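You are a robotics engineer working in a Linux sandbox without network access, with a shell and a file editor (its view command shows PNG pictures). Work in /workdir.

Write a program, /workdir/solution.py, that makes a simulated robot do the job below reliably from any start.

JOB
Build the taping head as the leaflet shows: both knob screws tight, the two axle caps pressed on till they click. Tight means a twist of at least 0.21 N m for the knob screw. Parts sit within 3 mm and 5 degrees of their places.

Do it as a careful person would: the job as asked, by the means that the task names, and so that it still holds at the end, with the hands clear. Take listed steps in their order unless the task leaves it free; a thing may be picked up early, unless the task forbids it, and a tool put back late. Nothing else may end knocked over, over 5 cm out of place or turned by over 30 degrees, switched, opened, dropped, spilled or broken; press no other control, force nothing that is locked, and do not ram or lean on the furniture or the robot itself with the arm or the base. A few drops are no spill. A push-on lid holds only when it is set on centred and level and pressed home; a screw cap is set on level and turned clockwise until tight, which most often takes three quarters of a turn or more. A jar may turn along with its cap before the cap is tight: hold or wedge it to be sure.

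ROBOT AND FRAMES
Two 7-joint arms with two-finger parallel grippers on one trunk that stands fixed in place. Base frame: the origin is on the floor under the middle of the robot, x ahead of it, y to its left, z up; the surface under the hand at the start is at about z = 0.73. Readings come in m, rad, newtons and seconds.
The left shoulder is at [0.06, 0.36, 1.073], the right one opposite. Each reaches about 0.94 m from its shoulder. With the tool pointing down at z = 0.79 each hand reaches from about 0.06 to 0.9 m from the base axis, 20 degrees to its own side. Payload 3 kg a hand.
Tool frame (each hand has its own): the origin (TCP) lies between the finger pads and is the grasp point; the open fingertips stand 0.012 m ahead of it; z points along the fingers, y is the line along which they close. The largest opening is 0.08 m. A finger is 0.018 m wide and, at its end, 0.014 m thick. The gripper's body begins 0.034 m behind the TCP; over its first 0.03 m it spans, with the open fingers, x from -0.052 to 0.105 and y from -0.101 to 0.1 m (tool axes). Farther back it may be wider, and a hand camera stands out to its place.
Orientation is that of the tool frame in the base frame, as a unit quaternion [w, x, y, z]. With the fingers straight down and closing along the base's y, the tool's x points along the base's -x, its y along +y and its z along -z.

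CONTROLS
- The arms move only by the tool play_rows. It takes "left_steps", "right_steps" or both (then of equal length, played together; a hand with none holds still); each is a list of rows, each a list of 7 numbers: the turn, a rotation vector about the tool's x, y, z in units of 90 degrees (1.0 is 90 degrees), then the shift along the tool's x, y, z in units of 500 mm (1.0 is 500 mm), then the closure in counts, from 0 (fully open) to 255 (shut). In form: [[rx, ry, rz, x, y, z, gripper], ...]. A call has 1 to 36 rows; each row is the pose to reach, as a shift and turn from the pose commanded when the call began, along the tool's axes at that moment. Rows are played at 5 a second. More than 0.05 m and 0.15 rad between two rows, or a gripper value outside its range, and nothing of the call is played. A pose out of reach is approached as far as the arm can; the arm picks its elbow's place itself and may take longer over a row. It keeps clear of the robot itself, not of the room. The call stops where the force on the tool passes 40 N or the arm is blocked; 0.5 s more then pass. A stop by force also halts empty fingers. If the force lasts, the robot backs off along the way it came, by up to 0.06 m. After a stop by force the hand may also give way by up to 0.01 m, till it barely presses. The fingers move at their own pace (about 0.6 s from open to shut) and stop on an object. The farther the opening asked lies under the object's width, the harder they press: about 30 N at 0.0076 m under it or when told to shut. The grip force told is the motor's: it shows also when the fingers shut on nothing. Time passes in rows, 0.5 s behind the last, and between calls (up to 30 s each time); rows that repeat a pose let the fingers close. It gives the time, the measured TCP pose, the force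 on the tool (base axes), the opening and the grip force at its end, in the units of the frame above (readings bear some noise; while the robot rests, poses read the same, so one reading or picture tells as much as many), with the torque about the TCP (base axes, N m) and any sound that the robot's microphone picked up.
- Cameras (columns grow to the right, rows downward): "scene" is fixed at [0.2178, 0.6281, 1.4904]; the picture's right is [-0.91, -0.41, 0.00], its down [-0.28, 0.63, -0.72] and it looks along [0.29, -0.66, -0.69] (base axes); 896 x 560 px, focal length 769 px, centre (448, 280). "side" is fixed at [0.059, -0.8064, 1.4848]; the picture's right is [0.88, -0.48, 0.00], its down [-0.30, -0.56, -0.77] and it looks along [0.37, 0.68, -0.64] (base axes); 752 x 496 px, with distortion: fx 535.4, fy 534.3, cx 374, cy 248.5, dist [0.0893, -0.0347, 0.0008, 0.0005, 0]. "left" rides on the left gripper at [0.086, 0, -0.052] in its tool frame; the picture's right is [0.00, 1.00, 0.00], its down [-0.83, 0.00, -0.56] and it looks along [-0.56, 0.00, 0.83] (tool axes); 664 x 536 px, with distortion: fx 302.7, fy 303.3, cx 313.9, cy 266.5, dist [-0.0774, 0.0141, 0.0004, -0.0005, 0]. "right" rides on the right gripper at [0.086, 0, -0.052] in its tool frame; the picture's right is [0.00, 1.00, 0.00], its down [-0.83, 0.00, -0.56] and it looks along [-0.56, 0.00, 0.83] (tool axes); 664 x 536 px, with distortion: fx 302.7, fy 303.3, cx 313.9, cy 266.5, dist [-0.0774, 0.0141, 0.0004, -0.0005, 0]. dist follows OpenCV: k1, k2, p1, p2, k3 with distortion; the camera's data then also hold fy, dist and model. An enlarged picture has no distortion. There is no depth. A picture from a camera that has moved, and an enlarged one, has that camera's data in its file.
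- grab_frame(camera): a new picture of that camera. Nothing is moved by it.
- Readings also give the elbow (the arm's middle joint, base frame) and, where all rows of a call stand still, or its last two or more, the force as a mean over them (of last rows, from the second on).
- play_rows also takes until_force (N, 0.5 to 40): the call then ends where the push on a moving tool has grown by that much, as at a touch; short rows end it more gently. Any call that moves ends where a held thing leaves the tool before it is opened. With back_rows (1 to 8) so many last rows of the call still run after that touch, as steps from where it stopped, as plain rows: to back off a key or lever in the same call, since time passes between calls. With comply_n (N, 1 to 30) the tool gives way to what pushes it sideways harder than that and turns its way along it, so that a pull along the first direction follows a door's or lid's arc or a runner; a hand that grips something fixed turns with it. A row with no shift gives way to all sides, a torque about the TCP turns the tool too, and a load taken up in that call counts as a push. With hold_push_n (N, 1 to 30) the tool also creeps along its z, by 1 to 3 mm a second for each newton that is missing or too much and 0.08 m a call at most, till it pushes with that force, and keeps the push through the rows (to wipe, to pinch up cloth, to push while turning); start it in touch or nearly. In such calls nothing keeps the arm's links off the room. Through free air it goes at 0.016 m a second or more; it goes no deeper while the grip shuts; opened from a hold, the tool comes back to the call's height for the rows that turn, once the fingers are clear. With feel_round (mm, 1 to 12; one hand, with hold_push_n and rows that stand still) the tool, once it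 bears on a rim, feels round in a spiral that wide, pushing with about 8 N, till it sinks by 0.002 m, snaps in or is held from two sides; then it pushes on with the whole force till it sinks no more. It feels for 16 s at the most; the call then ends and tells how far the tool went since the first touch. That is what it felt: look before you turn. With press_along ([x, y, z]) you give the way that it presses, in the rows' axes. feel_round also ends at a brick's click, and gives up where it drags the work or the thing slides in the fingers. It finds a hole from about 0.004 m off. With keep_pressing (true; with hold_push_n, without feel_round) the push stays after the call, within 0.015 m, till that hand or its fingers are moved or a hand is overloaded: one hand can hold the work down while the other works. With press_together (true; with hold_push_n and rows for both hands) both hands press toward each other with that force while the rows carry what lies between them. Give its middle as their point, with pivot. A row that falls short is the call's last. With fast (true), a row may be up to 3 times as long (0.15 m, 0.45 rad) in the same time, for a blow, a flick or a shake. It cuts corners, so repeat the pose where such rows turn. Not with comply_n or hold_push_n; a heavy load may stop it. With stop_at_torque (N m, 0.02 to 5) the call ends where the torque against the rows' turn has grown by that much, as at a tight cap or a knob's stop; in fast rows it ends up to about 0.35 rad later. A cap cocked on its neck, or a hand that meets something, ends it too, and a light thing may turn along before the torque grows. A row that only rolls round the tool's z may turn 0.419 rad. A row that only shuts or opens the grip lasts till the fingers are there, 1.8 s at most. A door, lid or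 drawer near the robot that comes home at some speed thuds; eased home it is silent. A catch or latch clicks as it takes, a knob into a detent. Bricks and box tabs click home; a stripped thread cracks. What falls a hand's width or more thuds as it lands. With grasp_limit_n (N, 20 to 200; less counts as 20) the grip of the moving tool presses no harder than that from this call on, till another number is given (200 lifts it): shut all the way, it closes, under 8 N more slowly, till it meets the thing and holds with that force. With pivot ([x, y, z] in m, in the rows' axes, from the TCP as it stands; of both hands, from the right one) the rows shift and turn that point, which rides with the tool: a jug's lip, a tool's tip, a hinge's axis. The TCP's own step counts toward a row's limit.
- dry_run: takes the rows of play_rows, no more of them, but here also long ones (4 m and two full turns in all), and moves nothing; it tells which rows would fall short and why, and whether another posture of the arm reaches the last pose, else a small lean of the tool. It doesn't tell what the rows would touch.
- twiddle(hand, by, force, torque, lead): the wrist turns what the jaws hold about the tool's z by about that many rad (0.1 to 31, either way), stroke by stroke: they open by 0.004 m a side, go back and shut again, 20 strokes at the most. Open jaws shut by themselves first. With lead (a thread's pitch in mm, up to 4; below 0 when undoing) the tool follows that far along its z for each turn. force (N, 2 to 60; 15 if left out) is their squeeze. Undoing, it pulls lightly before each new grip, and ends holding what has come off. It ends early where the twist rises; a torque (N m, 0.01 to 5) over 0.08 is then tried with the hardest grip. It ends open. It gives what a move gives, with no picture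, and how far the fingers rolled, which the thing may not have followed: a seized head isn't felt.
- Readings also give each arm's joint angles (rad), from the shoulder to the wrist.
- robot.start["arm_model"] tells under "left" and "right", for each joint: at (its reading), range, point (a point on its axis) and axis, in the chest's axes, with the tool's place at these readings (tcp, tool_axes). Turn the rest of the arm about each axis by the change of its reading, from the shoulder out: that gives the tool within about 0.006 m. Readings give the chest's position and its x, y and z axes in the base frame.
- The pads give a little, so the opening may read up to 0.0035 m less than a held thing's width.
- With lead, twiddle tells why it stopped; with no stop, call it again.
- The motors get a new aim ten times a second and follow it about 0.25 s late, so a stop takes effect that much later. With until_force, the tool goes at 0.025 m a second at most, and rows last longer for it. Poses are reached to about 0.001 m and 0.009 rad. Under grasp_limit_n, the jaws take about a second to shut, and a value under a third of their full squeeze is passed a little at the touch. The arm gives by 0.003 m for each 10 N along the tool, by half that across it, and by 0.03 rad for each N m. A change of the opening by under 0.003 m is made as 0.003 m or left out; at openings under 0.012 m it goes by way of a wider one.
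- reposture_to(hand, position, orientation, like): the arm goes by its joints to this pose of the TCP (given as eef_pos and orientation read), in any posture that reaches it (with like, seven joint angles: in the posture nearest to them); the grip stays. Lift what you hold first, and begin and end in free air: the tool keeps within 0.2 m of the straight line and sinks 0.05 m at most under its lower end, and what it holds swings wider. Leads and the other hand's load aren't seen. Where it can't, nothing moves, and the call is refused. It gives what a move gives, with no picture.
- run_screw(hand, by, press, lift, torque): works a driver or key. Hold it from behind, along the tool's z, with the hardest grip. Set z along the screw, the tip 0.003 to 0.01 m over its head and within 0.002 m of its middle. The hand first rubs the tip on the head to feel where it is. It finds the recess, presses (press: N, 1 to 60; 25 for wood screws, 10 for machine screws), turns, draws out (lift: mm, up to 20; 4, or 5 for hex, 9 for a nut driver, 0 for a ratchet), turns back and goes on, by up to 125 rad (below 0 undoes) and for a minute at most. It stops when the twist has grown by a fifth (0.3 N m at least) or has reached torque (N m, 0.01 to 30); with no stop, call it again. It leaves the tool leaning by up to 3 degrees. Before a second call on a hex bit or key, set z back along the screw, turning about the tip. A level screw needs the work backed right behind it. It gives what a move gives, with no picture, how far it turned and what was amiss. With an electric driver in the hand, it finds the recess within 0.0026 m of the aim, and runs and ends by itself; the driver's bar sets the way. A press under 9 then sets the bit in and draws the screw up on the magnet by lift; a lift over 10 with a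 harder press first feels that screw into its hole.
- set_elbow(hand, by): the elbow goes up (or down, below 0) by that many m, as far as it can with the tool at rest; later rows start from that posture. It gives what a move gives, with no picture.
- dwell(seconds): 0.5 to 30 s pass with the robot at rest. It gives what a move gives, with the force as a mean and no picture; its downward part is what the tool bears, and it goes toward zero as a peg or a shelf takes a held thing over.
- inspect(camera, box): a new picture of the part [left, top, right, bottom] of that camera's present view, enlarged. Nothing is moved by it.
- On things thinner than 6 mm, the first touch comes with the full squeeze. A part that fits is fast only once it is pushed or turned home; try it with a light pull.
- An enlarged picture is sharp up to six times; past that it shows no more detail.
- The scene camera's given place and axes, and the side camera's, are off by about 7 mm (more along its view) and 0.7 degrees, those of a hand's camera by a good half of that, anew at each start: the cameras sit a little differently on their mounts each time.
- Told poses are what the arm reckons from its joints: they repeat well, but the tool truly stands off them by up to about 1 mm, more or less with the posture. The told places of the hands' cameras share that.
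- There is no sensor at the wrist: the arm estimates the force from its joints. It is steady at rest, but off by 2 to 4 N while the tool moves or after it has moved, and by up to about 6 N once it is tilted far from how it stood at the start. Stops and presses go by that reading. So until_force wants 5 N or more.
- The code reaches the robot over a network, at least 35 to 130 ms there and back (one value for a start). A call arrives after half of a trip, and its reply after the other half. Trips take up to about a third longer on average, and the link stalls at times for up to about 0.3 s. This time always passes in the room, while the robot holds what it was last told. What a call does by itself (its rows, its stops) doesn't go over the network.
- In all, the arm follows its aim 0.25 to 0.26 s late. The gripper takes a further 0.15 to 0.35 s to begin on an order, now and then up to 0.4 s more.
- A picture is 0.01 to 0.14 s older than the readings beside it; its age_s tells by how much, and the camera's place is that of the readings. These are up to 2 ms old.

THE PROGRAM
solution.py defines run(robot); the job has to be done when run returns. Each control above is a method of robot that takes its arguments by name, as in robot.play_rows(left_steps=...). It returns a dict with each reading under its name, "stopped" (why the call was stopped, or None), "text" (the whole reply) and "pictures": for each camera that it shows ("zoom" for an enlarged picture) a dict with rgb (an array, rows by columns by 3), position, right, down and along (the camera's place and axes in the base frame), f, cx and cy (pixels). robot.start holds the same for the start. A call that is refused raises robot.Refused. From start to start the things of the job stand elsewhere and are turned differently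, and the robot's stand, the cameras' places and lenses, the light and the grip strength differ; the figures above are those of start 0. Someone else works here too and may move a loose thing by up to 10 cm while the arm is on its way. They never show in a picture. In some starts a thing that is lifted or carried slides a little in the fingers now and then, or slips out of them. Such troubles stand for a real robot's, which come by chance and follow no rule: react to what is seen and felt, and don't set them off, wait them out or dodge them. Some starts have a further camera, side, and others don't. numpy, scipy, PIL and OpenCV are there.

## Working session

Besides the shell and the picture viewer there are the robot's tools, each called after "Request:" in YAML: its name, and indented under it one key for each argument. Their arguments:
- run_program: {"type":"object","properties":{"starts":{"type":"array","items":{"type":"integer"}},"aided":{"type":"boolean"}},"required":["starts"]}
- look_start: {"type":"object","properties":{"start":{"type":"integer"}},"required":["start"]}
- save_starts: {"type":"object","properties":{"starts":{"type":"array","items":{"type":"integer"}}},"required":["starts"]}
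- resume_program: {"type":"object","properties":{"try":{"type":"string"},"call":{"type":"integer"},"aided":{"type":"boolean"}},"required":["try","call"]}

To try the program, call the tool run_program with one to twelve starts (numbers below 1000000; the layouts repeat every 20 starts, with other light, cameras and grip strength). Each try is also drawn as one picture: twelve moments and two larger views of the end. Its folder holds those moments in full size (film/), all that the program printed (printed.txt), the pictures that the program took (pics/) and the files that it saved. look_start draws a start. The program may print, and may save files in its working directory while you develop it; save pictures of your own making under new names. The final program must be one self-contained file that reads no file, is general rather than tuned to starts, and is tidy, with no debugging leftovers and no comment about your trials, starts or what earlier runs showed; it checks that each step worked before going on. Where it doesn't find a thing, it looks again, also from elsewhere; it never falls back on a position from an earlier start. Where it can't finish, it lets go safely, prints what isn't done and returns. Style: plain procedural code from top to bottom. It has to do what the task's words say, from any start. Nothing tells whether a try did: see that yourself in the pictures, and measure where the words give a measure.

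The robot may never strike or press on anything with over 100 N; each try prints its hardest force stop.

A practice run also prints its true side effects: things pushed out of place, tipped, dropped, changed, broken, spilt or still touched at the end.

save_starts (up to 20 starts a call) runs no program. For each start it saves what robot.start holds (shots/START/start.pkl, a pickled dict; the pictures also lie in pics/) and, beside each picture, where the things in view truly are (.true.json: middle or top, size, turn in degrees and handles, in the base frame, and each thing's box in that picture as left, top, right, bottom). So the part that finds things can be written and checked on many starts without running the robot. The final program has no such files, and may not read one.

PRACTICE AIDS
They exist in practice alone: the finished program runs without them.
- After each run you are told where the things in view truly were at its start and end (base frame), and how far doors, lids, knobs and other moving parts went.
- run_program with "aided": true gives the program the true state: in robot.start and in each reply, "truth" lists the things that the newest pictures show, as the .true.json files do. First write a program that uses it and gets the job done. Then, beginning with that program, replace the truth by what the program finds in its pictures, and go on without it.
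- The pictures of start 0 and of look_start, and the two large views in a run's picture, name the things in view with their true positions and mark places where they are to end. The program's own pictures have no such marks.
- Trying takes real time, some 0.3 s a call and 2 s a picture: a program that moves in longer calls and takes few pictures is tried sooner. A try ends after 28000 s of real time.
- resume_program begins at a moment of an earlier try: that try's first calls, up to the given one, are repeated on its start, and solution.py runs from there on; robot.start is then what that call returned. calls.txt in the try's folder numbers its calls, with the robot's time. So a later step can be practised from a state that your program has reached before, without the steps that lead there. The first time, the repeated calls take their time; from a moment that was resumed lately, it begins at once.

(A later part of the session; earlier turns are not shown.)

```bash
cd /workdir && cat src/10_base.py src/20_vision.py
```

```text
"""Builds the taping head of the leaflet.

The parts are found and measured by fitting edge models to the pictures of the
hand cameras. Every part is looked at before it is taken, again in the fingers
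over its seat, and once more after it has been let go.
Poses are 4 x 4 matrices in metres; the models are written in millimetres.
"""
import itertools
import re

import cv2
import numpy as np
from scipy.optimize import least_squares
from scipy.spatial import cKDTree
from scipy.spatial.transform import Rotation

MM = 0.001
DEG = np.pi / 180
TABLE_Z = 0.73
HANDS = ("left", "right")
UP = np.array([0.0, 0.0, 1.0])


# ---------------------------------------------------------------- geometry

def pose(position=(0, 0, 0), rotation=np.eye(3)):
    T = np.eye(4)
    T[:3, :3] = rotation
    T[:3, 3] = position
    return T


def turn(axes, angles):
    return Rotation.from_euler(axes, angles).as_matrix()


def twist(x):
    return pose(x[:3], Rotation.from_rotvec(x[3:]).as_matrix())


def untwist(T):
    return np.r_[T[:3, 3], Rotation.from_matrix(T[:3, :3]).as_rotvec()]


def inv(T):
    return pose(-T[:3, :3].T @ T[:3, 3], T[:3, :3].T)


def carry(T, points):
    return np.asarray(points, float) @ T[:3, :3].T + T[:3, 3]


def raised(T, height):
    return pose(height * UP) @ T


def norm(a):
    return np.linalg.norm(a, axis=-1)


def unit(a):
    return a / np.maximum(norm(a), 1e-12)[..., None]


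def wrap(angle):
    return (angle + np.pi) % (2 * np.pi) - np.pi


def heading(vector):
    return np.arctan2(vector[..., 1], vector[..., 0])


def lean(T):
    """Angle between the z axis of a pose and the vertical, up or down."""
    return np.arccos(np.minimum(1.0, np.abs(T[..., 2, 2])))


def pointing(yaw, tilt=0.0):
    """Tool rotation with the fingers down; a positive tilt lifts the camera."""
    return turn("ZY", [yaw, np.pi + tilt])


# ------------------------------------------------------------------ models
# A piece is (edges, planes). A row of edges holds a point, the edge's
# direction, the normals of the two faces that meet there, and its type.

SMOOTH, CREASE, BORE = 0, 1, 2


def circle(radius, z, at=(0, 0), sides=32):
    a = np.arange(sides) * 2 * np.pi / sides
    return np.c_[at[0] + radius * np.cos(a), at[1] + radius * np.sin(a), np.full(sides, z)]


def rounded(length, width, radius, z, at=(0, 0), steps=4):
    corners = []
    for k, (sx, sy) in enumerate([(1, 1), (-1, 1), (-1, -1), (1, -1)]):
        a = np.linspace(k, k + 1, steps) * np.pi / 2
        corners.append(np.c_[at[0] + sx * (length / 2 - radius) + radius * np.cos(a),
                             at[1] + sy * (width / 2 - radius) + radius * np.sin(a), np.full(steps, z)])
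    return np.vstack(corners)


def edge_points(a, b, face_a, face_b, step):
    a, b, face_a, face_b = (q.reshape(-1, 3) for q in (a, b, face_a, face_b))
    counts = np.maximum(1, np.round(norm(b - a) / step)).astype(int)
    i = np.repeat(np.arange(len(a)), counts)
    along = np.concatenate([(np.arange(n) + 0.5) / n for n in counts])[:, None]
    kind = np.where((face_a * face_b).sum(1) < np.cos(40 * DEG), CREASE, SMOOTH)
    return np.c_[a[i] + along * (b - a)[i], unit(b - a)[i], face_a[i], face_b[i], kind[i]]


def solid(rings, step=3.0):
    """Convex body through level rings of points, from bottom to top."""
    rings = np.array(rings, float)
    following = np.roll(rings, -1, 1)
    sides = unit(np.cross(following[:-1] - rings[:-1], rings[1:] - rings[:-1]))
    lid = np.broadcast_to(UP, sides[:1].shape)
    faces = np.concatenate([-lid, sides, lid])
    edges = np.vstack([edge_points(rings, following, faces[:-1], faces[1:], step),
                       edge_points(rings[:-1], rings[1:], np.roll(sides, 1, 1), sides, step)])
    offsets = np.r_[(sides * rings[:-1]).sum(2).ravel(), -rings[0, 0, 2], rings[-1, 0, 2]]
    return edges, np.c_[np.vstack([sides.reshape(-1, 3), -UP, UP]), offsets]


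def lathe(profile, at=(0, 0), sides=32, step=3.0):
    return solid([circle(r, z, at, sides) for r, z in profile], step)


def slab(length, width, radius, bottom, top, at=(0, 0), step=4.0):
    return solid([rounded(length, width, radius, z, at) for z in (bottom, top)], step)


def bore(radius, z, at=(0, 0), facing=1):
    points = circle(radius, z, at, 20)
    normal = np.broadcast_to(facing * UP, points.shape)
    along = unit(np.cross(UP, points - [*at, z]))
    return np.c_[points, along, normal, normal, np.full(len(points), BORE)], None


def tube(radius, height, hole):
    profile = [(radius - 0.8, 0), (radius, 0.8), (radius, height - 0.8), (radius - 0.8, height)]
    return [lathe(profile), bore(hole, height - 1.5), bore(hole, 1.5, facing=-1)]


def skin(edges, planes):
    """Points all over a piece: its edges, and a grid on its top face."""
    low, high = edges[:, :3].min(0), edges[:, :3].max(0)
    x, y = np.meshgrid(np.arange(low[0], high[0], 8.0), np.arange(low[1], high[1], 8.0))
    grid = np.c_[x.ravel(), y.ravel(), np.full(x.size, high[2])]
    grid = grid[(grid @ planes[:, :3].T <= planes[:, 3] + 0.01).all(1)]
    points = np.vstack([edges[:, :3], grid])
    return points[np.unique(np.round(points / 4), axis=0, return_index=True)[1]]


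def bounded(edges, planes, points):
    low, high = edges[:, :3].min(0), edges[:, :3].max(0)
    return {"edges": edges, "planes": planes, "skin": points, "middle": (low + high) / 2,
            "radius": norm(edges[:, :3] - (low + high) / 2).max(), "height": high[2]}


def model(*pieces):
    edges = np.vstack([e for e, _ in pieces])
    edges[:, :3] *= MM
    bodies = [(e, p) for e, p in pieces if p is not None]
    return bounded(edges, [p * [1, 1, 1, MM] for _, p in bodies], np.vstack([skin(e, p) for e, p in bodies]) * MM)


def joined(base, part, shift):
    """One model of two, with the second one shifted. The room under it, out of reach from above, counts as filled."""
    edges = part["edges"] + np.r_[shift, np.zeros(10)]
    planes = [np.c_[p[:, :3], p[:, 3] + p[:, :3] @ shift] for p in part["planes"]]
    foot = part["skin"][part["skin"][:, 2] < MM] + shift
    skirt = [foot - depth * UP for depth in np.arange(0.012, shift[2] - 0.01, 0.012)]
    return bounded(np.vstack([base["edges"], edges]), base["planes"] + planes,
                   np.vstack([base["skin"], part["skin"] + shift, *skirt]))


GUIDE_PINS = [(-88, 42), (-12, 44), (-56, -6)]
CHUTE_PINS = [(-20, -46), (16, -46)]
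PRESS_PIN = (44, 10)
WIPER_PIN = (92, -38)
PINS = GUIDE_PINS + CHUTE_PINS + [PRESS_PIN, WIPER_PIN]
POSTS = [(-98, -48), (98, 48)]
BLOCK_HOLES = [(-32, 0), (32, 0)]
HANDLE = (-10, -2)
DECK, POST_TOP, PIN_TOP, PLATE_TOP, BLOCK_TOP = 12, 79.5, 95, 85, 30
SHANK = 12
CHUTE_OUTLINE = [(-29, -9), (29, -9)] + [(x, 12 - 9.6 * (x / 29) ** 2) for x in np.linspace(29, -29, 9)]

MODELS = {
    "frame": model(slab(230, 130, 12, 4, DECK),
                   *[lathe([(4, DECK), (4, PIN_TOP - 1.6), (2.4, PIN_TOP)], p, 16, 6) for p in PINS],
                   *[lathe([(7, DECK), (7, POST_TOP)], p, 24, 6) for p in POSTS]),
    "plate": model(slab(230, 130, 12, 0, 5), slab(44, 16, 3, 5, 30, HANDLE, 3),
                   *[bore(4.9, 5, p) for p in PINS + POSTS]),
    "block": model(slab(108, 44, 4, 0, BLOCK_TOP), *[bore(4.7, BLOCK_TOP - 1, p) for p in BLOCK_HOLES]),
    "easel": model(slab(293, 412, 1, -12, 0, step=8)),
    "guide": model(*tube(12, 66, 4.4)),
    "wiper": model(*tube(17, 66, 4.4)),
    "press": model(*tube(24, 57, 8.4)),
    "sleeve": model(*tube(11, 68, 7.45)),
    "lower bush": model(lathe([(14.2, 0), (15, 0.8), (15, 4.2), (14.2, 5)]),
                        lathe([(7.9, 5), (7.9, 17.2), (7.1, 18)]), bore(4.4, 16.8), bore(4.4, 1.2, facing=-1)),
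    "upper bush": model(lathe([(14.2, 13), (15, 13.8), (15, 17.2), (14.2, 18)]),
                        lathe([(7.1, 0), (7.9, 0.8), (7.9, 13)]), bore(4.4, 16.8), bore(4.4, 1.2, facing=-1)),
    "chute": model(solid([np.c_[CHUTE_OUTLINE, np.full(11, z)] for z in (0, 66)]),
                   *[bore(4.45, z, (x, 0), f) for x in (-18, 18) for z, f in ((64.7, 1), (1.3, -1))]),
    "screw": model(lathe([(3.6, 0), (3.6, SHANK)], sides=16, step=2), lathe([(8, SHANK), (8, 21.5)], step=2),
                   lathe([(12.3, 21.5), (13.8, 23), (13.8, 33.5), (12.3, 35)], step=2)),
    "cap": model(lathe([(9, 0), (9, 13), (6, 16)], step=2), bore(4.3, 1, facing=-1)),
}

NAMES = {"head": "head frame", "plate": "cover plate", "block": "screw block", "guide": "guide roller",
         "wiper": "wiper roller", "press": "press roller", "sleeve": "spacer sleeve", "chute": "tape chute",
         "lower bush": "lower flanged bush", "upper bush": "upper flanged bush", "screw": "knob screw",
         "cap": "axle cap", "easel": "leaflet"}

# Boxes that enclose the hand, in its tool frame: low corner, high corner.
HAND_BOXES = [((-21, -102, -128), (21, 102, -34)),
              ((-53, -18, -82), (-21, 18, -42)),
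              ((73, -16, -84), (108, 16, -47)),
              ((21, -8, -100), (80, 8, -64)),
              ((-46, -46, -160), (46, 46, -95)),
              ((-56, -56, -290), (56, 56, -150))]
FINGER_BOXES = [((-9, 0, -10), (9, 15, 12)), ((-10, 3, -18), (10, 21, -10)), ((-11, 8, -34), (11, 27, -18))]


def hand_boxes(opening):
    """Low and high corners of the six finger boxes and of the hand's other boxes."""
    finger = np.array(FINGER_BOXES) * MM + [0, opening / 2, 0]
    return np.concatenate([finger, np.sort(finger * [1, -1, 1], axis=1), np.array(HAND_BOXES) * MM])


# ------------------------------------------------------------------- state

ARMS = {}      # per hand: tool pose, opening, camera mount, what it holds and how
THINGS = []    # per thing: kind and pose; a fitted part becomes a piece of the head
SOUNDS = []    # what the microphone has picked up
MISSES = []    # hands and tool poses at which the arm has fallen short or a grasp has failed
TABLE = {}     # the area of the table that things may be put down on


class Trouble(Exception):
    """The job cannot go on."""


def things(kind):
    return [thing for thing in THINGS if thing["kind"] == kind]


def without(*left_out):
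    return [thing for thing in THINGS if not any(thing is other for other in left_out)]


def head():
    return things("head")[0]


def is_covered():
    """Whether the plate, whose handle stands over the pins, is on the head."""
    return bool(MODELS["head"]["height"] > (PIN_TOP + 10) * MM)


def follow():
    """Lets held things follow the hand."""
    for arm in ARMS.values():
        if arm["held"]:
            arm["held"]["T"] = arm["tool"] @ inv(arm["grip"])


def skin_of(thing):
    return carry(thing["T"], MODELS[thing["kind"]]["skin"])


def middle(thing):
    return carry(thing["T"], MODELS[thing["kind"]]["middle"])


def tilt_of(T):
    """Degrees by which a thing is tipped from standing upright."""
    return np.arccos(np.clip(T[2, 2], -1, 1)) / DEG


def upright(T):
    return tilt_of(T) < 20


# ---------------------------------------------------------------- pictures

CAMERA_ON_TOOL = pose([0.0864, 0, -0.0528], turn("YZ", [-34.216 * DEG, np.pi / 2]))


def told_tool(picture):
    axes = Rotation.from_matrix(np.array([picture["right"], picture["down"], picture["along"]]).T)
    return pose(picture["position"], axes.as_matrix()) @ inv(CAMERA_ON_TOOL)


def intrinsics(picture):
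    return np.array([[picture["f"], 0, picture["cx"] - 0.5],
                     [0, picture.get("fy", picture["f"]), picture["cy"] - 0.5], [0, 0, 1]])


def make_view(hand, picture, opening):
    K, image = intrinsics(picture), picture["rgb"]
    if picture.get("dist") is not None:
        image = cv2.undistort(image, K, np.asarray(picture["dist"], float))
    image = cv2.GaussianBlur(image.astype(np.float32), (0, 0), 0.8)
    grain = np.median(norm(image[::4, 2::4] - image[::4, :-2:4])) / 2
    return {"hand": hand, "image": image, "K": K, "tool": told_tool(picture), "opening": opening,
            "faint": max(2.5, 2.5 * grain)}


def camera(view):
    return view["tool"] @ ARMS[view["hand"]]["mount"]


def project(view, points):
    x = carry(inv(camera(view)), points) @ view["K"].T
    return x[..., :2] / np.maximum(x[..., 2:], 1e-3)


def zoom_box(hand, points, margin):
    """Box of the hand camera's picture that holds these points with a margin round them."""
    arm = ARMS[hand]
    x = carry(inv(arm["tool"] @ arm["mount"]), points)
    x[:, 2] = np.maximum(x[:, 2], 0.03)
    x[:, :2] = np.clip(x[:, :2], -1.3 * x[:, 2:], 1.3 * x[:, 2:])
    uv = cv2.projectPoints(x, np.zeros(3), np.zeros(3), arm["K"], arm["dist"])[0][:, 0]
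    size = arm["size"]
    low, high = np.clip(uv.min(0), 0, size), np.clip(uv.max(0), 0, size)
    extent = high - low + 2 * margin * arm["K"][0, 0] / x[:, 2].mean()
    half = size / 2 * np.clip((extent / size).max(), 1 / 6, 1)
    centre = np.clip((low + high) / 2, half, size - half)
    return [int(v) for v in (*(centre - half), *(centre + half))]


def look(robot, hand, points=None, margin=0.012):
    """A picture from the hand's camera, enlarged on the points if any are given."""
    arm = ARMS[hand]
    if points is None:
        picture = robot.grab_frame(camera=hand)["pictures"][hand]
    else:
        picture = robot.inspect(camera=hand, box=zoom_box(hand, points, margin))["pictures"]["zoom"]
    view = make_view(hand, picture, arm["opening"])
    arm["trim"] = inv(arm["told"]) @ view["tool"]
    arm["tool"] = view["tool"]
    follow()
    if arm["held"]:
        view["load"] = arm["held"], dict(arm["held"])
    return view


# ------------------------------------------------------------ edge fitting

def behind(points, eye, bodies, slack=0.3 * MM):
    """Which points are hidden from the eye by one of the convex bodies."""
    hidden = np.zeros(len(points), bool)
    for planes in bodies:
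        a = points @ planes[:, :3].T - planes[:, 3] + slack
        b = planes[:, :3] @ eye - planes[:, 3] + slack
        t = a / np.where(a == b, 1e-12, a - b)
        enter = np.where((a > 0) & (b <= 0), t, 0).max(1)
        leave = np.where((a <= 0) & (b > 0), t, 1).min(1)
        hidden |= (enter < leave) & ~((a > 0) & (b > 0)).any(1)
    return hidden


def covered(points, view, others):
    """Which points the fingers or other things hide, or the picture leaves out."""
    eye = camera(view)[:3, 3]
    uv = project(view, points)
    hidden = ((uv < 6) | (uv > np.array(view["image"].shape[1::-1]) - 7)).any(1)
    boxes = [np.c_[np.vstack([-np.eye(3), np.eye(3)]), np.r_[-low, high]]
             for low, high in hand_boxes(view["opening"])[:7]]
    back = inv(view["tool"])
    hidden |= behind(carry(back, points), carry(back, eye), boxes, -0.5 * MM)
    rays = unit(points - eye)
    held, as_held = view.get("load", (None, None))
    for thing in (as_held if other is held else other for other in others):
        shape, back = MODELS[thing["kind"]], inv(thing["T"])
        near = np.nonzero(~hidden & (norm(np.cross(rays, middle(thing) - eye)) < shape["radius"]))[0]
        if len(near):
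            hidden[near] = behind(carry(back, points[near]), carry(back, eye), shape["planes"], -0.2 * MM)
    return hidden


def visible_edges(kind, T, view, others):
    shape = MODELS[kind]
    edges = shape["edges"]
    eye = carry(inv(T), camera(view)[:3, 3])
    rays = eye - edges[:, :3]
    front_a, front_b = (edges[:, 6:9] * rays).sum(1) > 0, (edges[:, 9:12] * rays).sum(1) > 0
    keep = (front_a != front_b) | (front_a & front_b & (edges[:, 12] != SMOOTH))
    edges, rays = edges[keep], unit(rays[keep])
    lifted = edges[:, :3] + 0.004 * rays * (edges[:, 12:] == BORE)
    keep = ~behind(lifted, eye, shape["planes"])
    keep[keep] = ~covered(carry(T, lifted[keep]), view, others)
    return edges[keep]


def find_edges(view, points, directions, reach):
    """Searches the picture across model edges.

    Gives, for each point, the direction in space across its edge, how far that
    way the picture's edge lies, its strength, and the size of a pixel there.
    """
    C = camera(view)
    uv = project(view, points)
    along = unit(project(view, points + 1e-4 * directions) - uv)
    across = along[:, ::-1] * [1, -1]
    normal = unit(np.cross(points - C[:3, 3], directions))
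    gain = ((project(view, points + 1e-4 * normal) - uv) * across).sum(1) / 1e-4
    span = max(1.5, reach * np.median(np.abs(gain)))
    steps = np.arange(-np.ceil(1.5 * span) - 1, np.ceil(1.5 * span) + 1.1, 0.5)
    line = uv[:, None] + steps[None, :, None] * across[:, None]
    profile = sum(cv2.remap(view["image"], (line + k * along[:, None]).astype(np.float32), None,
                            cv2.INTER_LINEAR, borderMode=cv2.BORDER_REPLICATE) for k in (-1.5, 0, 1.5)) / 3
    slope = norm(profile[:, 2:] - profile[:, :-2])
    before, here, after, steps = slope[:, :-2], slope[:, 1:-1], slope[:, 2:], steps[2:-2]
    peaks = (here >= after) & (here > before) & (here > view["faint"])
    merit = peaks * np.sqrt(here) * np.exp(-0.5 * (steps / span) ** 2)
    best = np.arange(len(points)), merit.argmax(1)
    bend = np.minimum(before[best] - 2 * here[best] + after[best], -1e-6)
    shift = steps[best[1]] + 0.5 * np.clip(0.5 * (before[best] - after[best]) / bend, -1, 1)
    return normal, shift / gain, here[best] * peaks[best] / view["faint"], 1 / np.abs(gain)


def measure(T, edges, views, reach):
    """find_edges over several views, with the points in front."""
    found = []
    for view, e in zip(views, edges):
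        if len(e):
            points = carry(T, e[:, :3])
            found.append((points, *find_edges(view, points, e[:, 3:6] @ T[:3, :3].T, reach)))
    return [np.concatenate(column) for column in zip(*found)]


def support(kind, T, views, others=()):
    """Share of the model's visible edge points that the pictures show; a few points count for little."""
    edges = [visible_edges(kind, T, view, others) for view in views]
    count = sum(len(e) for e in edges)
    if not count:
        return 0.0
    _, _, offset, strength, pixel = measure(T, edges, views, 0.4 * MM)
    return np.sum((strength > 0) & (np.abs(offset) < np.maximum(0.5 * MM, 0.9 * pixel))) / max(count, 35)


def fit(kind, start, views, freedom, reach, others=(), axes=np.eye(3)):
    """Pose that lays the model's edges on the pictures', and its support.

    freedom: how far the pose may stray from the start, along and about the
    axes, in mm and degrees. reach: how far off the edges are first sought, in mm.
    """
    freedom = np.asarray(freedom, float) * np.repeat([MM, DEG], 3)
    pivot = pose(carry(start, MODELS[kind]["middle"]), axes)
    x, T = np.zeros(6), start
    for reach in np.geomspace(reach, 0.5, int(2.5 * np.log(reach / 0.5)) + 2) * MM:
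        edges = [visible_edges(kind, T, view, others) for view in views]
        if sum(len(e) for e in edges) < 8:
            return T, 0.0
        points, normal, offset, strength, pixel = measure(T, edges, views, reach)
        arms = points - carry(T, MODELS[kind]["middle"])
        J = np.c_[normal @ axes, np.cross(arms, normal) @ axes] * freedom
        sigma = np.maximum(0.5 * pixel, max(0.12 * MM, 0.4 * reach))
        step = np.zeros(6)
        for _ in range(6):
            weight = np.minimum(strength / 4, 1) / (sigma ** 2 + (offset - J @ step) ** 2) / 4
            step = np.linalg.solve(J.T @ (J * weight[:, None]) + np.eye(6), J.T @ (weight * offset) - x)
        x = x + step
        T = pivot @ twist(x * freedom) @ inv(pivot) @ start
    return T, support(kind, T, views, others)


def clearest(fits):
    return max(fits, key=lambda result: result[1])
```

```bash
cd /workdir && cat src/25_find.py src/30_motion.py
```

```text
# ------------------------------------------------------------ finding things

HUES = {"red": (4, 12), "orange": (32, 8), "yellow": (46, 6), "green": (139, 25), "blue": (227, 20)}
CELL = 2 * MM
TABLE_AREA = np.array([[0.14, -0.80], [1.10, 0.70]])

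# The ways each kind can rest: its tilt, its spin about its own axis, the colour and outline
# of the patch that marks it from above, and in how many ways it may be turned for one such patch.
RESTS = {
    "head": [(0, 0, "blue", rounded(230, 130, 12, DECK), 2), (0, 0, "black", rounded(44, 16, 3, 110, HANDLE), 2)],
    "block": [(0, 0, "black", rounded(108, 44, 4, BLOCK_TOP), 1)],
    "plate": [(0, 0, "black", rounded(44, 16, 3, 30, HANDLE), 2)],
    "press": [(0, 0, "black", circle(24, 57), 1), (90, 0, "black", rounded(57, 48, 1, 24), 4)],
    "wiper": [(0, 0, "red", circle(17, 66), 1), (90, 0, "red", rounded(66, 34, 1, 17), 1)],
    "chute": [(0, 0, "green", rounded(58, 18, 4, 66), 2), (90, 0, "green", rounded(66, 18, 4, 55), 2),
              *[(90, spin, "green", rounded(66, 58, 1, 12), 4) for spin in (90, -90)]],
    "sleeve": [(0, 0, "dark", circle(7.5, 67), 1), (90, 0, "light", rounded(66, 12, 1, 20), 1)],
    "guide": [(0, 0, "dark", circle(4.5, 65), 1), (90, 0, "light", rounded(66, 22, 1, 14), 1)],
    "upper bush": [(0, 0, "orange", circle(15, 18), 1), (61.5, 0, "orange", circle(12, 12), 8),
                   (180, 0, "orange", circle(15, 5), 1)],
    "lower bush": [(0, 0, "orange", circle(15, 5), 1), (118.5, 0, "orange", circle(12, 12), 8),
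                   (180, 0, "orange", circle(15, 18), 1)],
    "screw": [(65.5, 0, "red", circle(13, 16, (9, 0)), 8), (90, 0, "red", circle(12, 14, (11, 0)), 8),
              (180, 0, "red", circle(14, 10), 1)],
    "cap": [(0, 0, "yellow", circle(9, 12), 1), (90, 0, "yellow", circle(9, 9), 8), (180, 0, "yellow", circle(9, 12), 1)],
}


def resting(kind, tilt, position, yaw, spin=0, level=TABLE_Z):
    """Pose of a thing that rests on a level face with this tilt."""
    shape, R = MODELS[kind], turn("YZ", [tilt * DEG, spin * DEG])
    shift = -R[:, 2] * shape["middle"][2]
    shift[2] = -(shape["edges"][:, :3] @ R[2]).min() if tilt else 0
    return pose([*position[:2], level], turn("z", yaw)) @ pose(shift, R)


def colour_map(view, colour):
    """How much each pixel has the colour, judged against the table's grey."""
    if "hsv" not in view:
        pixels = view["image"][:340:4, ::4].reshape(-1, 3)
        order = np.argsort(pixels.sum(1))
        grey = np.median(pixels[order[len(order) // 2:len(order) * 4 // 5]], axis=0)
        view["hsv"] = cv2.split(cv2.cvtColor(view["image"] / np.maximum(grey, 1), cv2.COLOR_RGB2HSV))
    hue, saturation, value = view["hsv"]
    vivid = np.clip((saturation - 0.25) / 0.2, 0, 1)
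    if colour == "black":
        return np.clip((0.72 - value) / 0.27, 0, 1) * (1 - vivid)
    if colour == "dark":
        return np.clip(1.2 - value, 0, 1) * (1 - 0.5 * vivid)
    if colour == "light":
        return np.clip((value - 0.8) / 0.4, 0, 1) * (1 - vivid)
    if colour == "print":
        lines = cv2.morphologyEx(value, cv2.MORPH_BLACKHAT, np.ones((7, 7), np.uint8)) > 0.06
        return np.minimum(3 * cv2.blur(lines.astype(np.float32), (9, 9)), 1) * (1 - vivid)
    centre, width = HUES[colour]
    return vivid * np.exp(-(((hue - centre + 180) % 360 - 180) / width) ** 4)


def plan_view(views, colour, height, area, others):
    """Map of a colour on a level plane, as the mean over the views that see each cell."""
    size = tuple(int(n) for n in (area[1] - area[0]) / CELL)
    x, y = np.meshgrid(*(np.linspace(a, b, n // 3) for a, b, n in zip(*area, size)))
    grid = np.c_[x.ravel(), y.ravel(), np.full(x.size, height)]
    plane = np.array([[CELL, 0, area[0, 0]], [0, CELL, area[0, 1]], [0, 0, height], [0, 0, 1]])
    total = weights = np.zeros(size[::-1], np.float32)
    for view in views:
        seen = ~covered(grid, view, others) / norm(grid - camera(view)[:3, 3]) ** 2
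        weight = cv2.resize(seen.reshape(x.shape).astype(np.float32), size)
        warp = view["K"] @ inv(camera(view))[:3] @ plane
        total = total + weight * cv2.warpPerspective(colour_map(view, colour), warp, size,
                                                     flags=cv2.INTER_LINEAR | cv2.WARP_INVERSE_MAP)
        weights = weights + weight
    return total / np.maximum(weights, 3)


def disc(radius):
    return cv2.getStructuringElement(cv2.MORPH_ELLIPSE, (2 * radius + 1,) * 2)


def template(outline, yaw):
    """Weights that reward a colour inside an outline and punish it just outside."""
    corners = (outline * MM @ turn("z", yaw).T)[:, :2] / CELL
    rim = int(np.clip(np.abs(corners).max() / 8, 3, 12))
    half = int(np.abs(corners).max()) + rim + 2
    inside = cv2.fillConvexPoly(np.zeros((2 * half + 1,) * 2, np.uint8), np.int32((corners + half) * 16), 1, shift=4)
    around = cv2.dilate(inside, disc(rim)) - inside
    return np.float32(inside / inside.sum() - around / around.sum())


def guesses(kind, rest, views, level, area, others, count):
    """The places where the patch of a resting thing shows best: its match, and poses to try."""
    tilt, spin, colour, outline, ways = rest
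    centre = outline.mean(0)
    radii = norm(outline - centre)
    plan = plan_view(views, colour, level + centre[2] * MM, area, others)
    if colour == "dark":
        plan = cv2.morphologyEx(plan, cv2.MORPH_TOPHAT, disc(int(radii.max() * MM / CELL) + 3))
    yaws = np.arange(0, np.pi, min(15 * DEG, 6 / radii.max())) if np.ptp(radii) > 0.1 else [0.0]
    best, which = np.zeros_like(plan), np.zeros(plan.shape, int)
    for k, yaw in enumerate(yaws):
        match = cv2.filter2D(plan, -1, template(outline - centre, yaw), borderType=cv2.BORDER_CONSTANT)
        best, which = np.maximum(best, match), np.where(match > best, k, which)
    for _ in range(count):
        _, match, _, cell = cv2.minMaxLoc(best)
        if match < (0.35 if colour in HUES else 0.2):
            return
        turns = yaws[which[cell[::-1]]] + np.arange(ways) * 2 * np.pi / ways
        patch = area[0] + CELL * np.array(cell)
        yield match, [resting(kind, tilt, patch - (turn("z", a) @ centre)[:2] * MM, a, spin, level) for a in turns]
        cv2.circle(best, cell, int(radii.max() * MM / CELL) + 4, 0, -1)


def best_views(views, point, count=4):
    """The views that show a point from nearest by."""
    seeing = [v for v in views if not covered(point[None], v, [])[0]]
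    return sorted(seeing, key=lambda v: norm(camera(v)[:3, 3] - point))[:count]


def is_in_the_open(thing):
    """Whether a thing is not under or behind the easel."""
    places = [carry(inv(easel["T"]), middle(thing)) for easel in things("easel")]
    return not any(z < 0 and abs(y) < 0.206 for _, y, z in places)


def floors(others, area):
    """Where a thing may have come to rest, as level and area: the table, and the flat tops of other things."""
    tops = {"block": [BLOCK_TOP], "plate": [5], "head": [PLATE_TOP] if is_covered() else [DECK, POST_TOP, PIN_TOP]}
    found = [(TABLE_Z, area)]
    for thing in others:
        points = skin_of(thing)[:, :2]
        if (points.max(0) > area[0]).all() and (points.min(0) < area[1]).all():
            bounds = np.array([points.min(0) - 0.03, points.max(0) + 0.03])
            found += [(TABLE_Z + top * MM, bounds) for top in tops.get(thing["kind"], ())]
    return found


def block_holes():
    """The poses of a screw in the free holes of the block."""
    stands = [block["T"] @ pose(np.array([*hole, BLOCK_TOP - SHANK]) * MM)
              for block in things("block") for hole in BLOCK_HOLES]
    return [T for T in stands if all(norm(screw["T"][:3, 3] - T[:3, 3]) > 0.01 for screw in things("screw"))]


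def find(kind, views, others, area=TABLE_AREA, fallen=False):
    """What the views show that may be a thing of this kind, the clearest first.

    A fallen thing may rest in any way, on something else too, or lean.
    """
    rests, places, patches = RESTS[kind][:1], [(TABLE_Z, area)], []
    manners = [((8, 8, 0.15, 0.1, 0.1, 20), 6, 0)]
    if kind == "head":
        rests = [RESTS[kind][is_covered()]]
    elif fallen:
        rests, places = RESTS[kind], floors(others, area)
        patches = [(0.8, [T]) for T in block_holes() if kind == "screw"]
        manners.append(((10, 10, 10, 20, 20, 20), 10, 0.2))
    for rest, (level, area) in itertools.product(rests, places):
        patches += guesses(kind, rest, views, level, area, others, 12 if level == TABLE_Z else 2)
    found = []
    for (match, starts), (freedom, reach, handicap) in itertools.product(patches, manners):
        near = best_views(views, carry(starts[0], MODELS[kind]["middle"]))
        T, share = clearest(fit(kind, start, near, freedom, reach, others) for start in starts)
        found.append({"kind": kind, "T": T, "share": share, "score": share + match - handicap})
    found = [thing for thing in found if thing["share"] > 0.3 and thing["score"] > 0.7 and is_in_the_open(thing)]
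    return sorted(found, key=lambda thing: -thing["score"])


def find_easel(views):
    """The leaflet's board: the place where there is print on it and none just beside it."""
    rim = [((x, side * 206), (0, side)) for x in range(-130, 60, 20) for side in (-1, 1)]
    rim += [((-146, y), (-1, 0)) for y in range(-190, 191, 20)]
    points = np.array([[*(np.array(at) + gap * np.array(out)), 0] for gap in (-45, -22, -2, 14, 30, 50) for at, out in rim]) * MM
    signs = np.repeat([1, -1], 3 * len(rim))
    maps = [colour_map(view, "print") for view in views]
    best = np.array([0.75, 0.0, 0.0])
    for spans, count in (((0.3, 0.4, 0.5), (31, 33, 11)), ((0.025, 0.03, 0.12), (11, 13, 9))):
        xs, ys, yaws = (np.linspace(b - s, b + s, n) for b, s, n in zip(best, spans, count))
        shifts = np.array([(x, y, 0) for x in xs for y in ys])
        boards = np.concatenate([carry(resting("easel", -60, (0, 0), yaw), points) + shifts[:, None] for yaw in yaws])
        score = 0
        for view, printed in zip(views, maps):
            seen = cv2.remap(printed, project(view, boards).astype(np.float32), None, cv2.INTER_LINEAR)
            score = score + seen @ signs
        turned, shifted = divmod(score.argmax(), len(shifts))
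        best = np.r_[shifts[shifted, :2], yaws[turned]]
    T, share = fit("easel", resting("easel", -60, best[:2], best[2]), views, (8, 8, 1, 0.1, 0.1, 3), 10)
    return [{"kind": "easel", "T": T}] if share > 0.3 else []


def calibrate(hand, frame, views):
    """Finds how the camera sits on the hand from several views of the frame. Gives the misfit."""
    marks = np.array([(*p, z) for p in PINS + POSTS for z in (DECK, PIN_TOP)]) * MM
    fits = max(([fit("frame", frame["T"] @ pose(rotation=turn("z", flip)), [view], (10, 10, 10, 3, 3, 3), 12)
                 for view in views] for flip in (0, np.pi)), key=lambda found: sum(share for _, share in found))
    seen = [(view, project(view, carry(T, marks))) for view, (T, share) in zip(views, fits) if share > 0.65]
    if len(seen) < 4:
        return np.inf
    start = clearest(fits)[0]

    def misfit(x):
        ARMS[hand]["mount"], frame["T"] = CAMERA_ON_TOOL @ twist(x[:6]), start @ twist(x[6:])
        points = carry(frame["T"], marks)
        errors = [(project(view, points) - uv) * norm(points - camera(view)[:3, 3])[:, None] / view["K"][0, 0]
                  for view, uv in seen]
        level = [2 * (frame["T"][2, 3] - TABLE_Z), *(0.6 * frame["T"][:2, 2])]
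        return np.r_[np.ravel(errors), level, 0.15 * x[:3], 0.06 * x[3:6]] / MM

    errors = misfit(least_squares(misfit, np.zeros(12), x_scale=MM).x)
    return np.sqrt(np.mean(errors[:-9] ** 2)) * MM


# ------------------------------------------------------------------ motion

SHOULDER = {"left": np.array([0.06, 0.36, 1.073]), "right": np.array([0.06, -0.36, 1.073])}
SIDE = {"left": 1, "right": -1}
OTHER = {"left": "right", "right": "left"}
PARKED = {hand: pose([0.34, SIDE[hand] * 0.66, 1.04], pointing(0)) for hand in HANDS}
FULL_OPENING = 0.08
CLEAR_Z = TABLE_Z + 0.13
CORNERS = np.array(list(itertools.product((0, 1), repeat=3)))


def read_arms(reply):
    for hand, arm in ARMS.items():
        w, x, y, z = reply[hand + "_orientation"]
        arm["told"] = pose(reply[hand + "_eef_pos"], Rotation.from_quat([x, y, z, w]).as_matrix())
        arm["tool"] = arm["told"] @ arm["trim"]
        arm["opening"] = reply[hand + "_finger_gap"]
    SOUNDS.extend(re.findall(r"heard: (.*)", reply.get("text", "")))
    follow()
    return reply


def set_up(robot):
    for state in (ARMS, THINGS, SOUNDS, MISSES):
        state.clear()
    MODELS["head"] = MODELS["frame"]
    for hand in HANDS:
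        picture = robot.start["pictures"][hand]
        ARMS[hand] = {"closure": 0, "mount": CAMERA_ON_TOOL, "held": None, "trim": np.eye(4),
                      "K": intrinsics(picture), "dist": np.asarray(picture.get("dist", np.zeros(5)), float),
                      "size": np.array(picture["rgb"].shape[1::-1])}
    read_arms(robot.start)


def mid_yaw(hand, position):
    """Yaw of the tool at which the wrist stands in the middle of its range."""
    return heading(position - SHOULDER[hand]) - SIDE[hand] * 45 * DEG


def yaw_of(hand, T):
    """The tool's yaw, counted the way that the wrist can turn."""
    centre = mid_yaw(hand, T[..., :3, 3])
    return centre + wrap(heading(T[..., :2, 1]) - np.pi / 2 - centre)


def boxes_round(opening, kind, grip):
    """The boxes that enclose a hand and a thing in it."""
    load = carry(inv(grip), MODELS[kind]["skin"])
    return np.concatenate([hand_boxes(opening), [[load.min(0), load.max(0)]]])


def boxes_of(hand):
    """The boxes that enclose the hand as it is, with what it holds."""
    arm = ARMS[hand]
    return boxes_round(arm["opening"], arm["held"]["kind"], arm["grip"]) if arm["held"] else hand_boxes(arm["opening"])


def lowest(T, boxes):
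    corners = (boxes[:, :1] + CORNERS * (boxes[:, 1:] - boxes[:, :1])).reshape(-1, 3)
    return (T[..., 2, :3] @ corners.T).min(-1) + T[..., 2, 3]


def aloft(T, boxes, level=CLEAR_Z):
    """The pose over T at which all the boxes are above the level."""
    return raised(T, max(0, level - lowest(T, boxes)))


def obstacles(some):
    """Points on these things; the easel, which is less well known, is made larger."""
    points = [np.zeros((0, 3))]
    for thing in some:
        if thing["kind"] == "easel":
            points.append(carry(thing["T"], MODELS["easel"]["skin"] * [1.06, 1.08, 1] + [0, 0, 0.015]))
        else:
            points.append(skin_of(thing))
    return np.vstack(points)


def clearance(T, boxes, points, enough=0.02):
    """Distance between boxes in the frame T and the nearest of the points."""
    local = carry(inv(T), points)
    local = local[((local > boxes.min((0, 1)) - enough) & (local < boxes.max((0, 1)) + enough)).all(1)]
    outside = np.maximum(np.maximum(boxes[:, :1] - local, local - boxes[:, 1:]), 0)
    return norm(outside).min(initial=enough)


def between(A, B, step=0.03, angle=0.11):
    """Poses along the straight way from A to B, without A."""
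    x = untwist(inv(A) @ B)
    n = int(max(norm(x[:3]) / step, norm(x[3:]) / angle)) + 1
    return [A @ twist(x * (i + 1) / n) for i in range(n)]


def swing(hand, A, B):
    """Poses from A to B that turn the wrist within its range and keep off the shoulder."""
    yaws = yaw_of(hand, A), yaw_of(hand, B)
    plain = [pose(rotation=turn("z", -yaw) @ T[:3, :3]) for yaw, T in zip(yaws, (A, B))]
    nod = untwist(inv(plain[0]) @ plain[1])
    radii = [norm((T[:3, 3] - SHOULDER[hand])[:2]) for T in (A, B)]
    n = int(max(norm(B[:3, 3] - A[:3, 3]) / 0.035, np.hypot(yaws[1] - yaws[0], norm(nod)) / 0.105)) + 1
    poses = []
    for t in np.arange(1, n + 1) / n:
        position = (1 - t) * A[:3, 3] + t * B[:3, 3]
        out = (position - SHOULDER[hand])[:2]
        least = min(0.38, (1 - t) * radii[0] + t * radii[1])
        position[:2] += unit(out) * max(0, least - norm(out))
        poses.append(pose(position, turn("z", (1 - t) * yaws[0] + t * yaws[1])) @ plain[0] @ twist(t * nod))
    return poses


def rows_for(hand, poses):
    """Rows for these poses; a turn runs on past the half circle."""
    back, rows, last = inv(ARMS[hand]["tool"]), [], np.zeros(3)
    for T in poses:
        x = untwist(back @ T)
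        last = min(x[3:], x[3:] - 2 * np.pi * unit(x[3:]), key=lambda turned: norm(turned - last))
        rows.append([*map(float, last / (np.pi / 2)), *map(float, x[:3] / 0.5), ARMS[hand]["closure"]])
    return rows


def in_reach(robot, hand, stops):
    """Whether the arm can follow a way through these poses."""
    poses = []
    for A, B in zip([ARMS[hand]["tool"]] + stops, stops):
        poses += swing(hand, A, B)[::-6][::-1]
    try:
        return "every row is in reach" in robot.dry_run(**{hand + "_steps": rows_for(hand, poses)})["text"]
    except robot.Refused:
        return False


def off_by(hand, T):
    """How far the tool is from a pose; a radian counts as 0.15 m."""
    x = untwist(inv(T) @ ARMS[hand]["tool"])
    return max(norm(x[:3]), 0.15 * norm(x[3:]))


def fell_short(reply):
    return "out of reach" in reply["text"]


def play(robot, hand, poses, rest=0, **options):
    """Moves the hand through the poses, until it is stopped or falls short. Gives the last reply."""
    calls, first = [[]], ARMS[hand]["tool"]
    for T in [T for A, B in zip([first] + poses, poses) for T in between(A, B, 0.045)]:
        if len(calls[-1]) == 32 or norm(untwist(inv(first) @ T)[3:]) > 2.4:
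            first = calls[-1][-1]
            calls.append([])
        calls[-1].append(T)
    calls[-1] += [calls[-1][-1]] * rest
    for call in calls:
        reply = read_arms(robot.play_rows(**{hand + "_steps": rows_for(hand, call)}, **options))
        if reply["stopped"] or off_by(hand, call[-1]) > 0.007:
            break
    if fell_short(reply) and off_by(hand, poses[-1]) > 0.003:
        MISSES.append((hand, poses[-1]))
    return reply


def move(robot, hand, T, rest=0):
    """A short, straight move through free air."""
    return play(robot, hand, between(ARMS[hand]["tool"], T, 0.02), rest)


def feel(robot, hand, T, force=10, rest=0):
    """A slow, straight move that ends at a touch."""
    return play(robot, hand, between(ARMS[hand]["tool"], T, 0.003, 0.03), rest, until_force=force)


def set_jaws(robot, hand, opening, **options):
    ARMS[hand]["closure"] = int(round(255 * (1 - np.clip(opening / FULL_OPENING, 0, 1))))
    return play(robot, hand, [ARMS[hand]["tool"]], **options)


def travel(robot, hand, target):
    """Takes the hand up, over everything, and down to the target. Tells whether it got there."""
    start, boxes = ARMS[hand]["tool"], boxes_of(hand)
    points = obstacles(without(ARMS[hand]["held"]))
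    for level in CLEAR_Z + np.arange(0, 0.25, 0.04):
        up, over = aloft(start, boxes, level), aloft(target, boxes, level)
        way = swing(hand, up, over)
        if all(clearance(T, boxes, points) > 0.012 for T in way[:-1]):
            break
    if not in_reach(robot, hand, [up, over, target]):
        MISSES.append((hand, target))
        return False
    rise = between(start, up) + [up] if up[2, 3] > start[2, 3] else []
    sink = [over] + between(over, target) if over[2, 3] > target[2, 3] else []
    play(robot, hand, rise + way + sink, rest=3)
    return off_by(hand, target) < 0.007


def is_parked(hand):
    return off_by(hand, PARKED[hand]) < 0.03


def park(robot, hand):
    if not is_parked(hand) and not travel(robot, hand, PARKED[hand]):
        move(robot, hand, aloft(ARMS[hand]["tool"], boxes_of(hand), CLEAR_Z + 0.14))
        read_arms(robot.reposture_to(hand=hand, position=PARKED[hand][:3, 3].tolist(), orientation=[0, 0, 1, 0]))


def make_room(robot, hand):
    """Takes the other hand out of this one's way."""
    park(robot, OTHER[hand])
```

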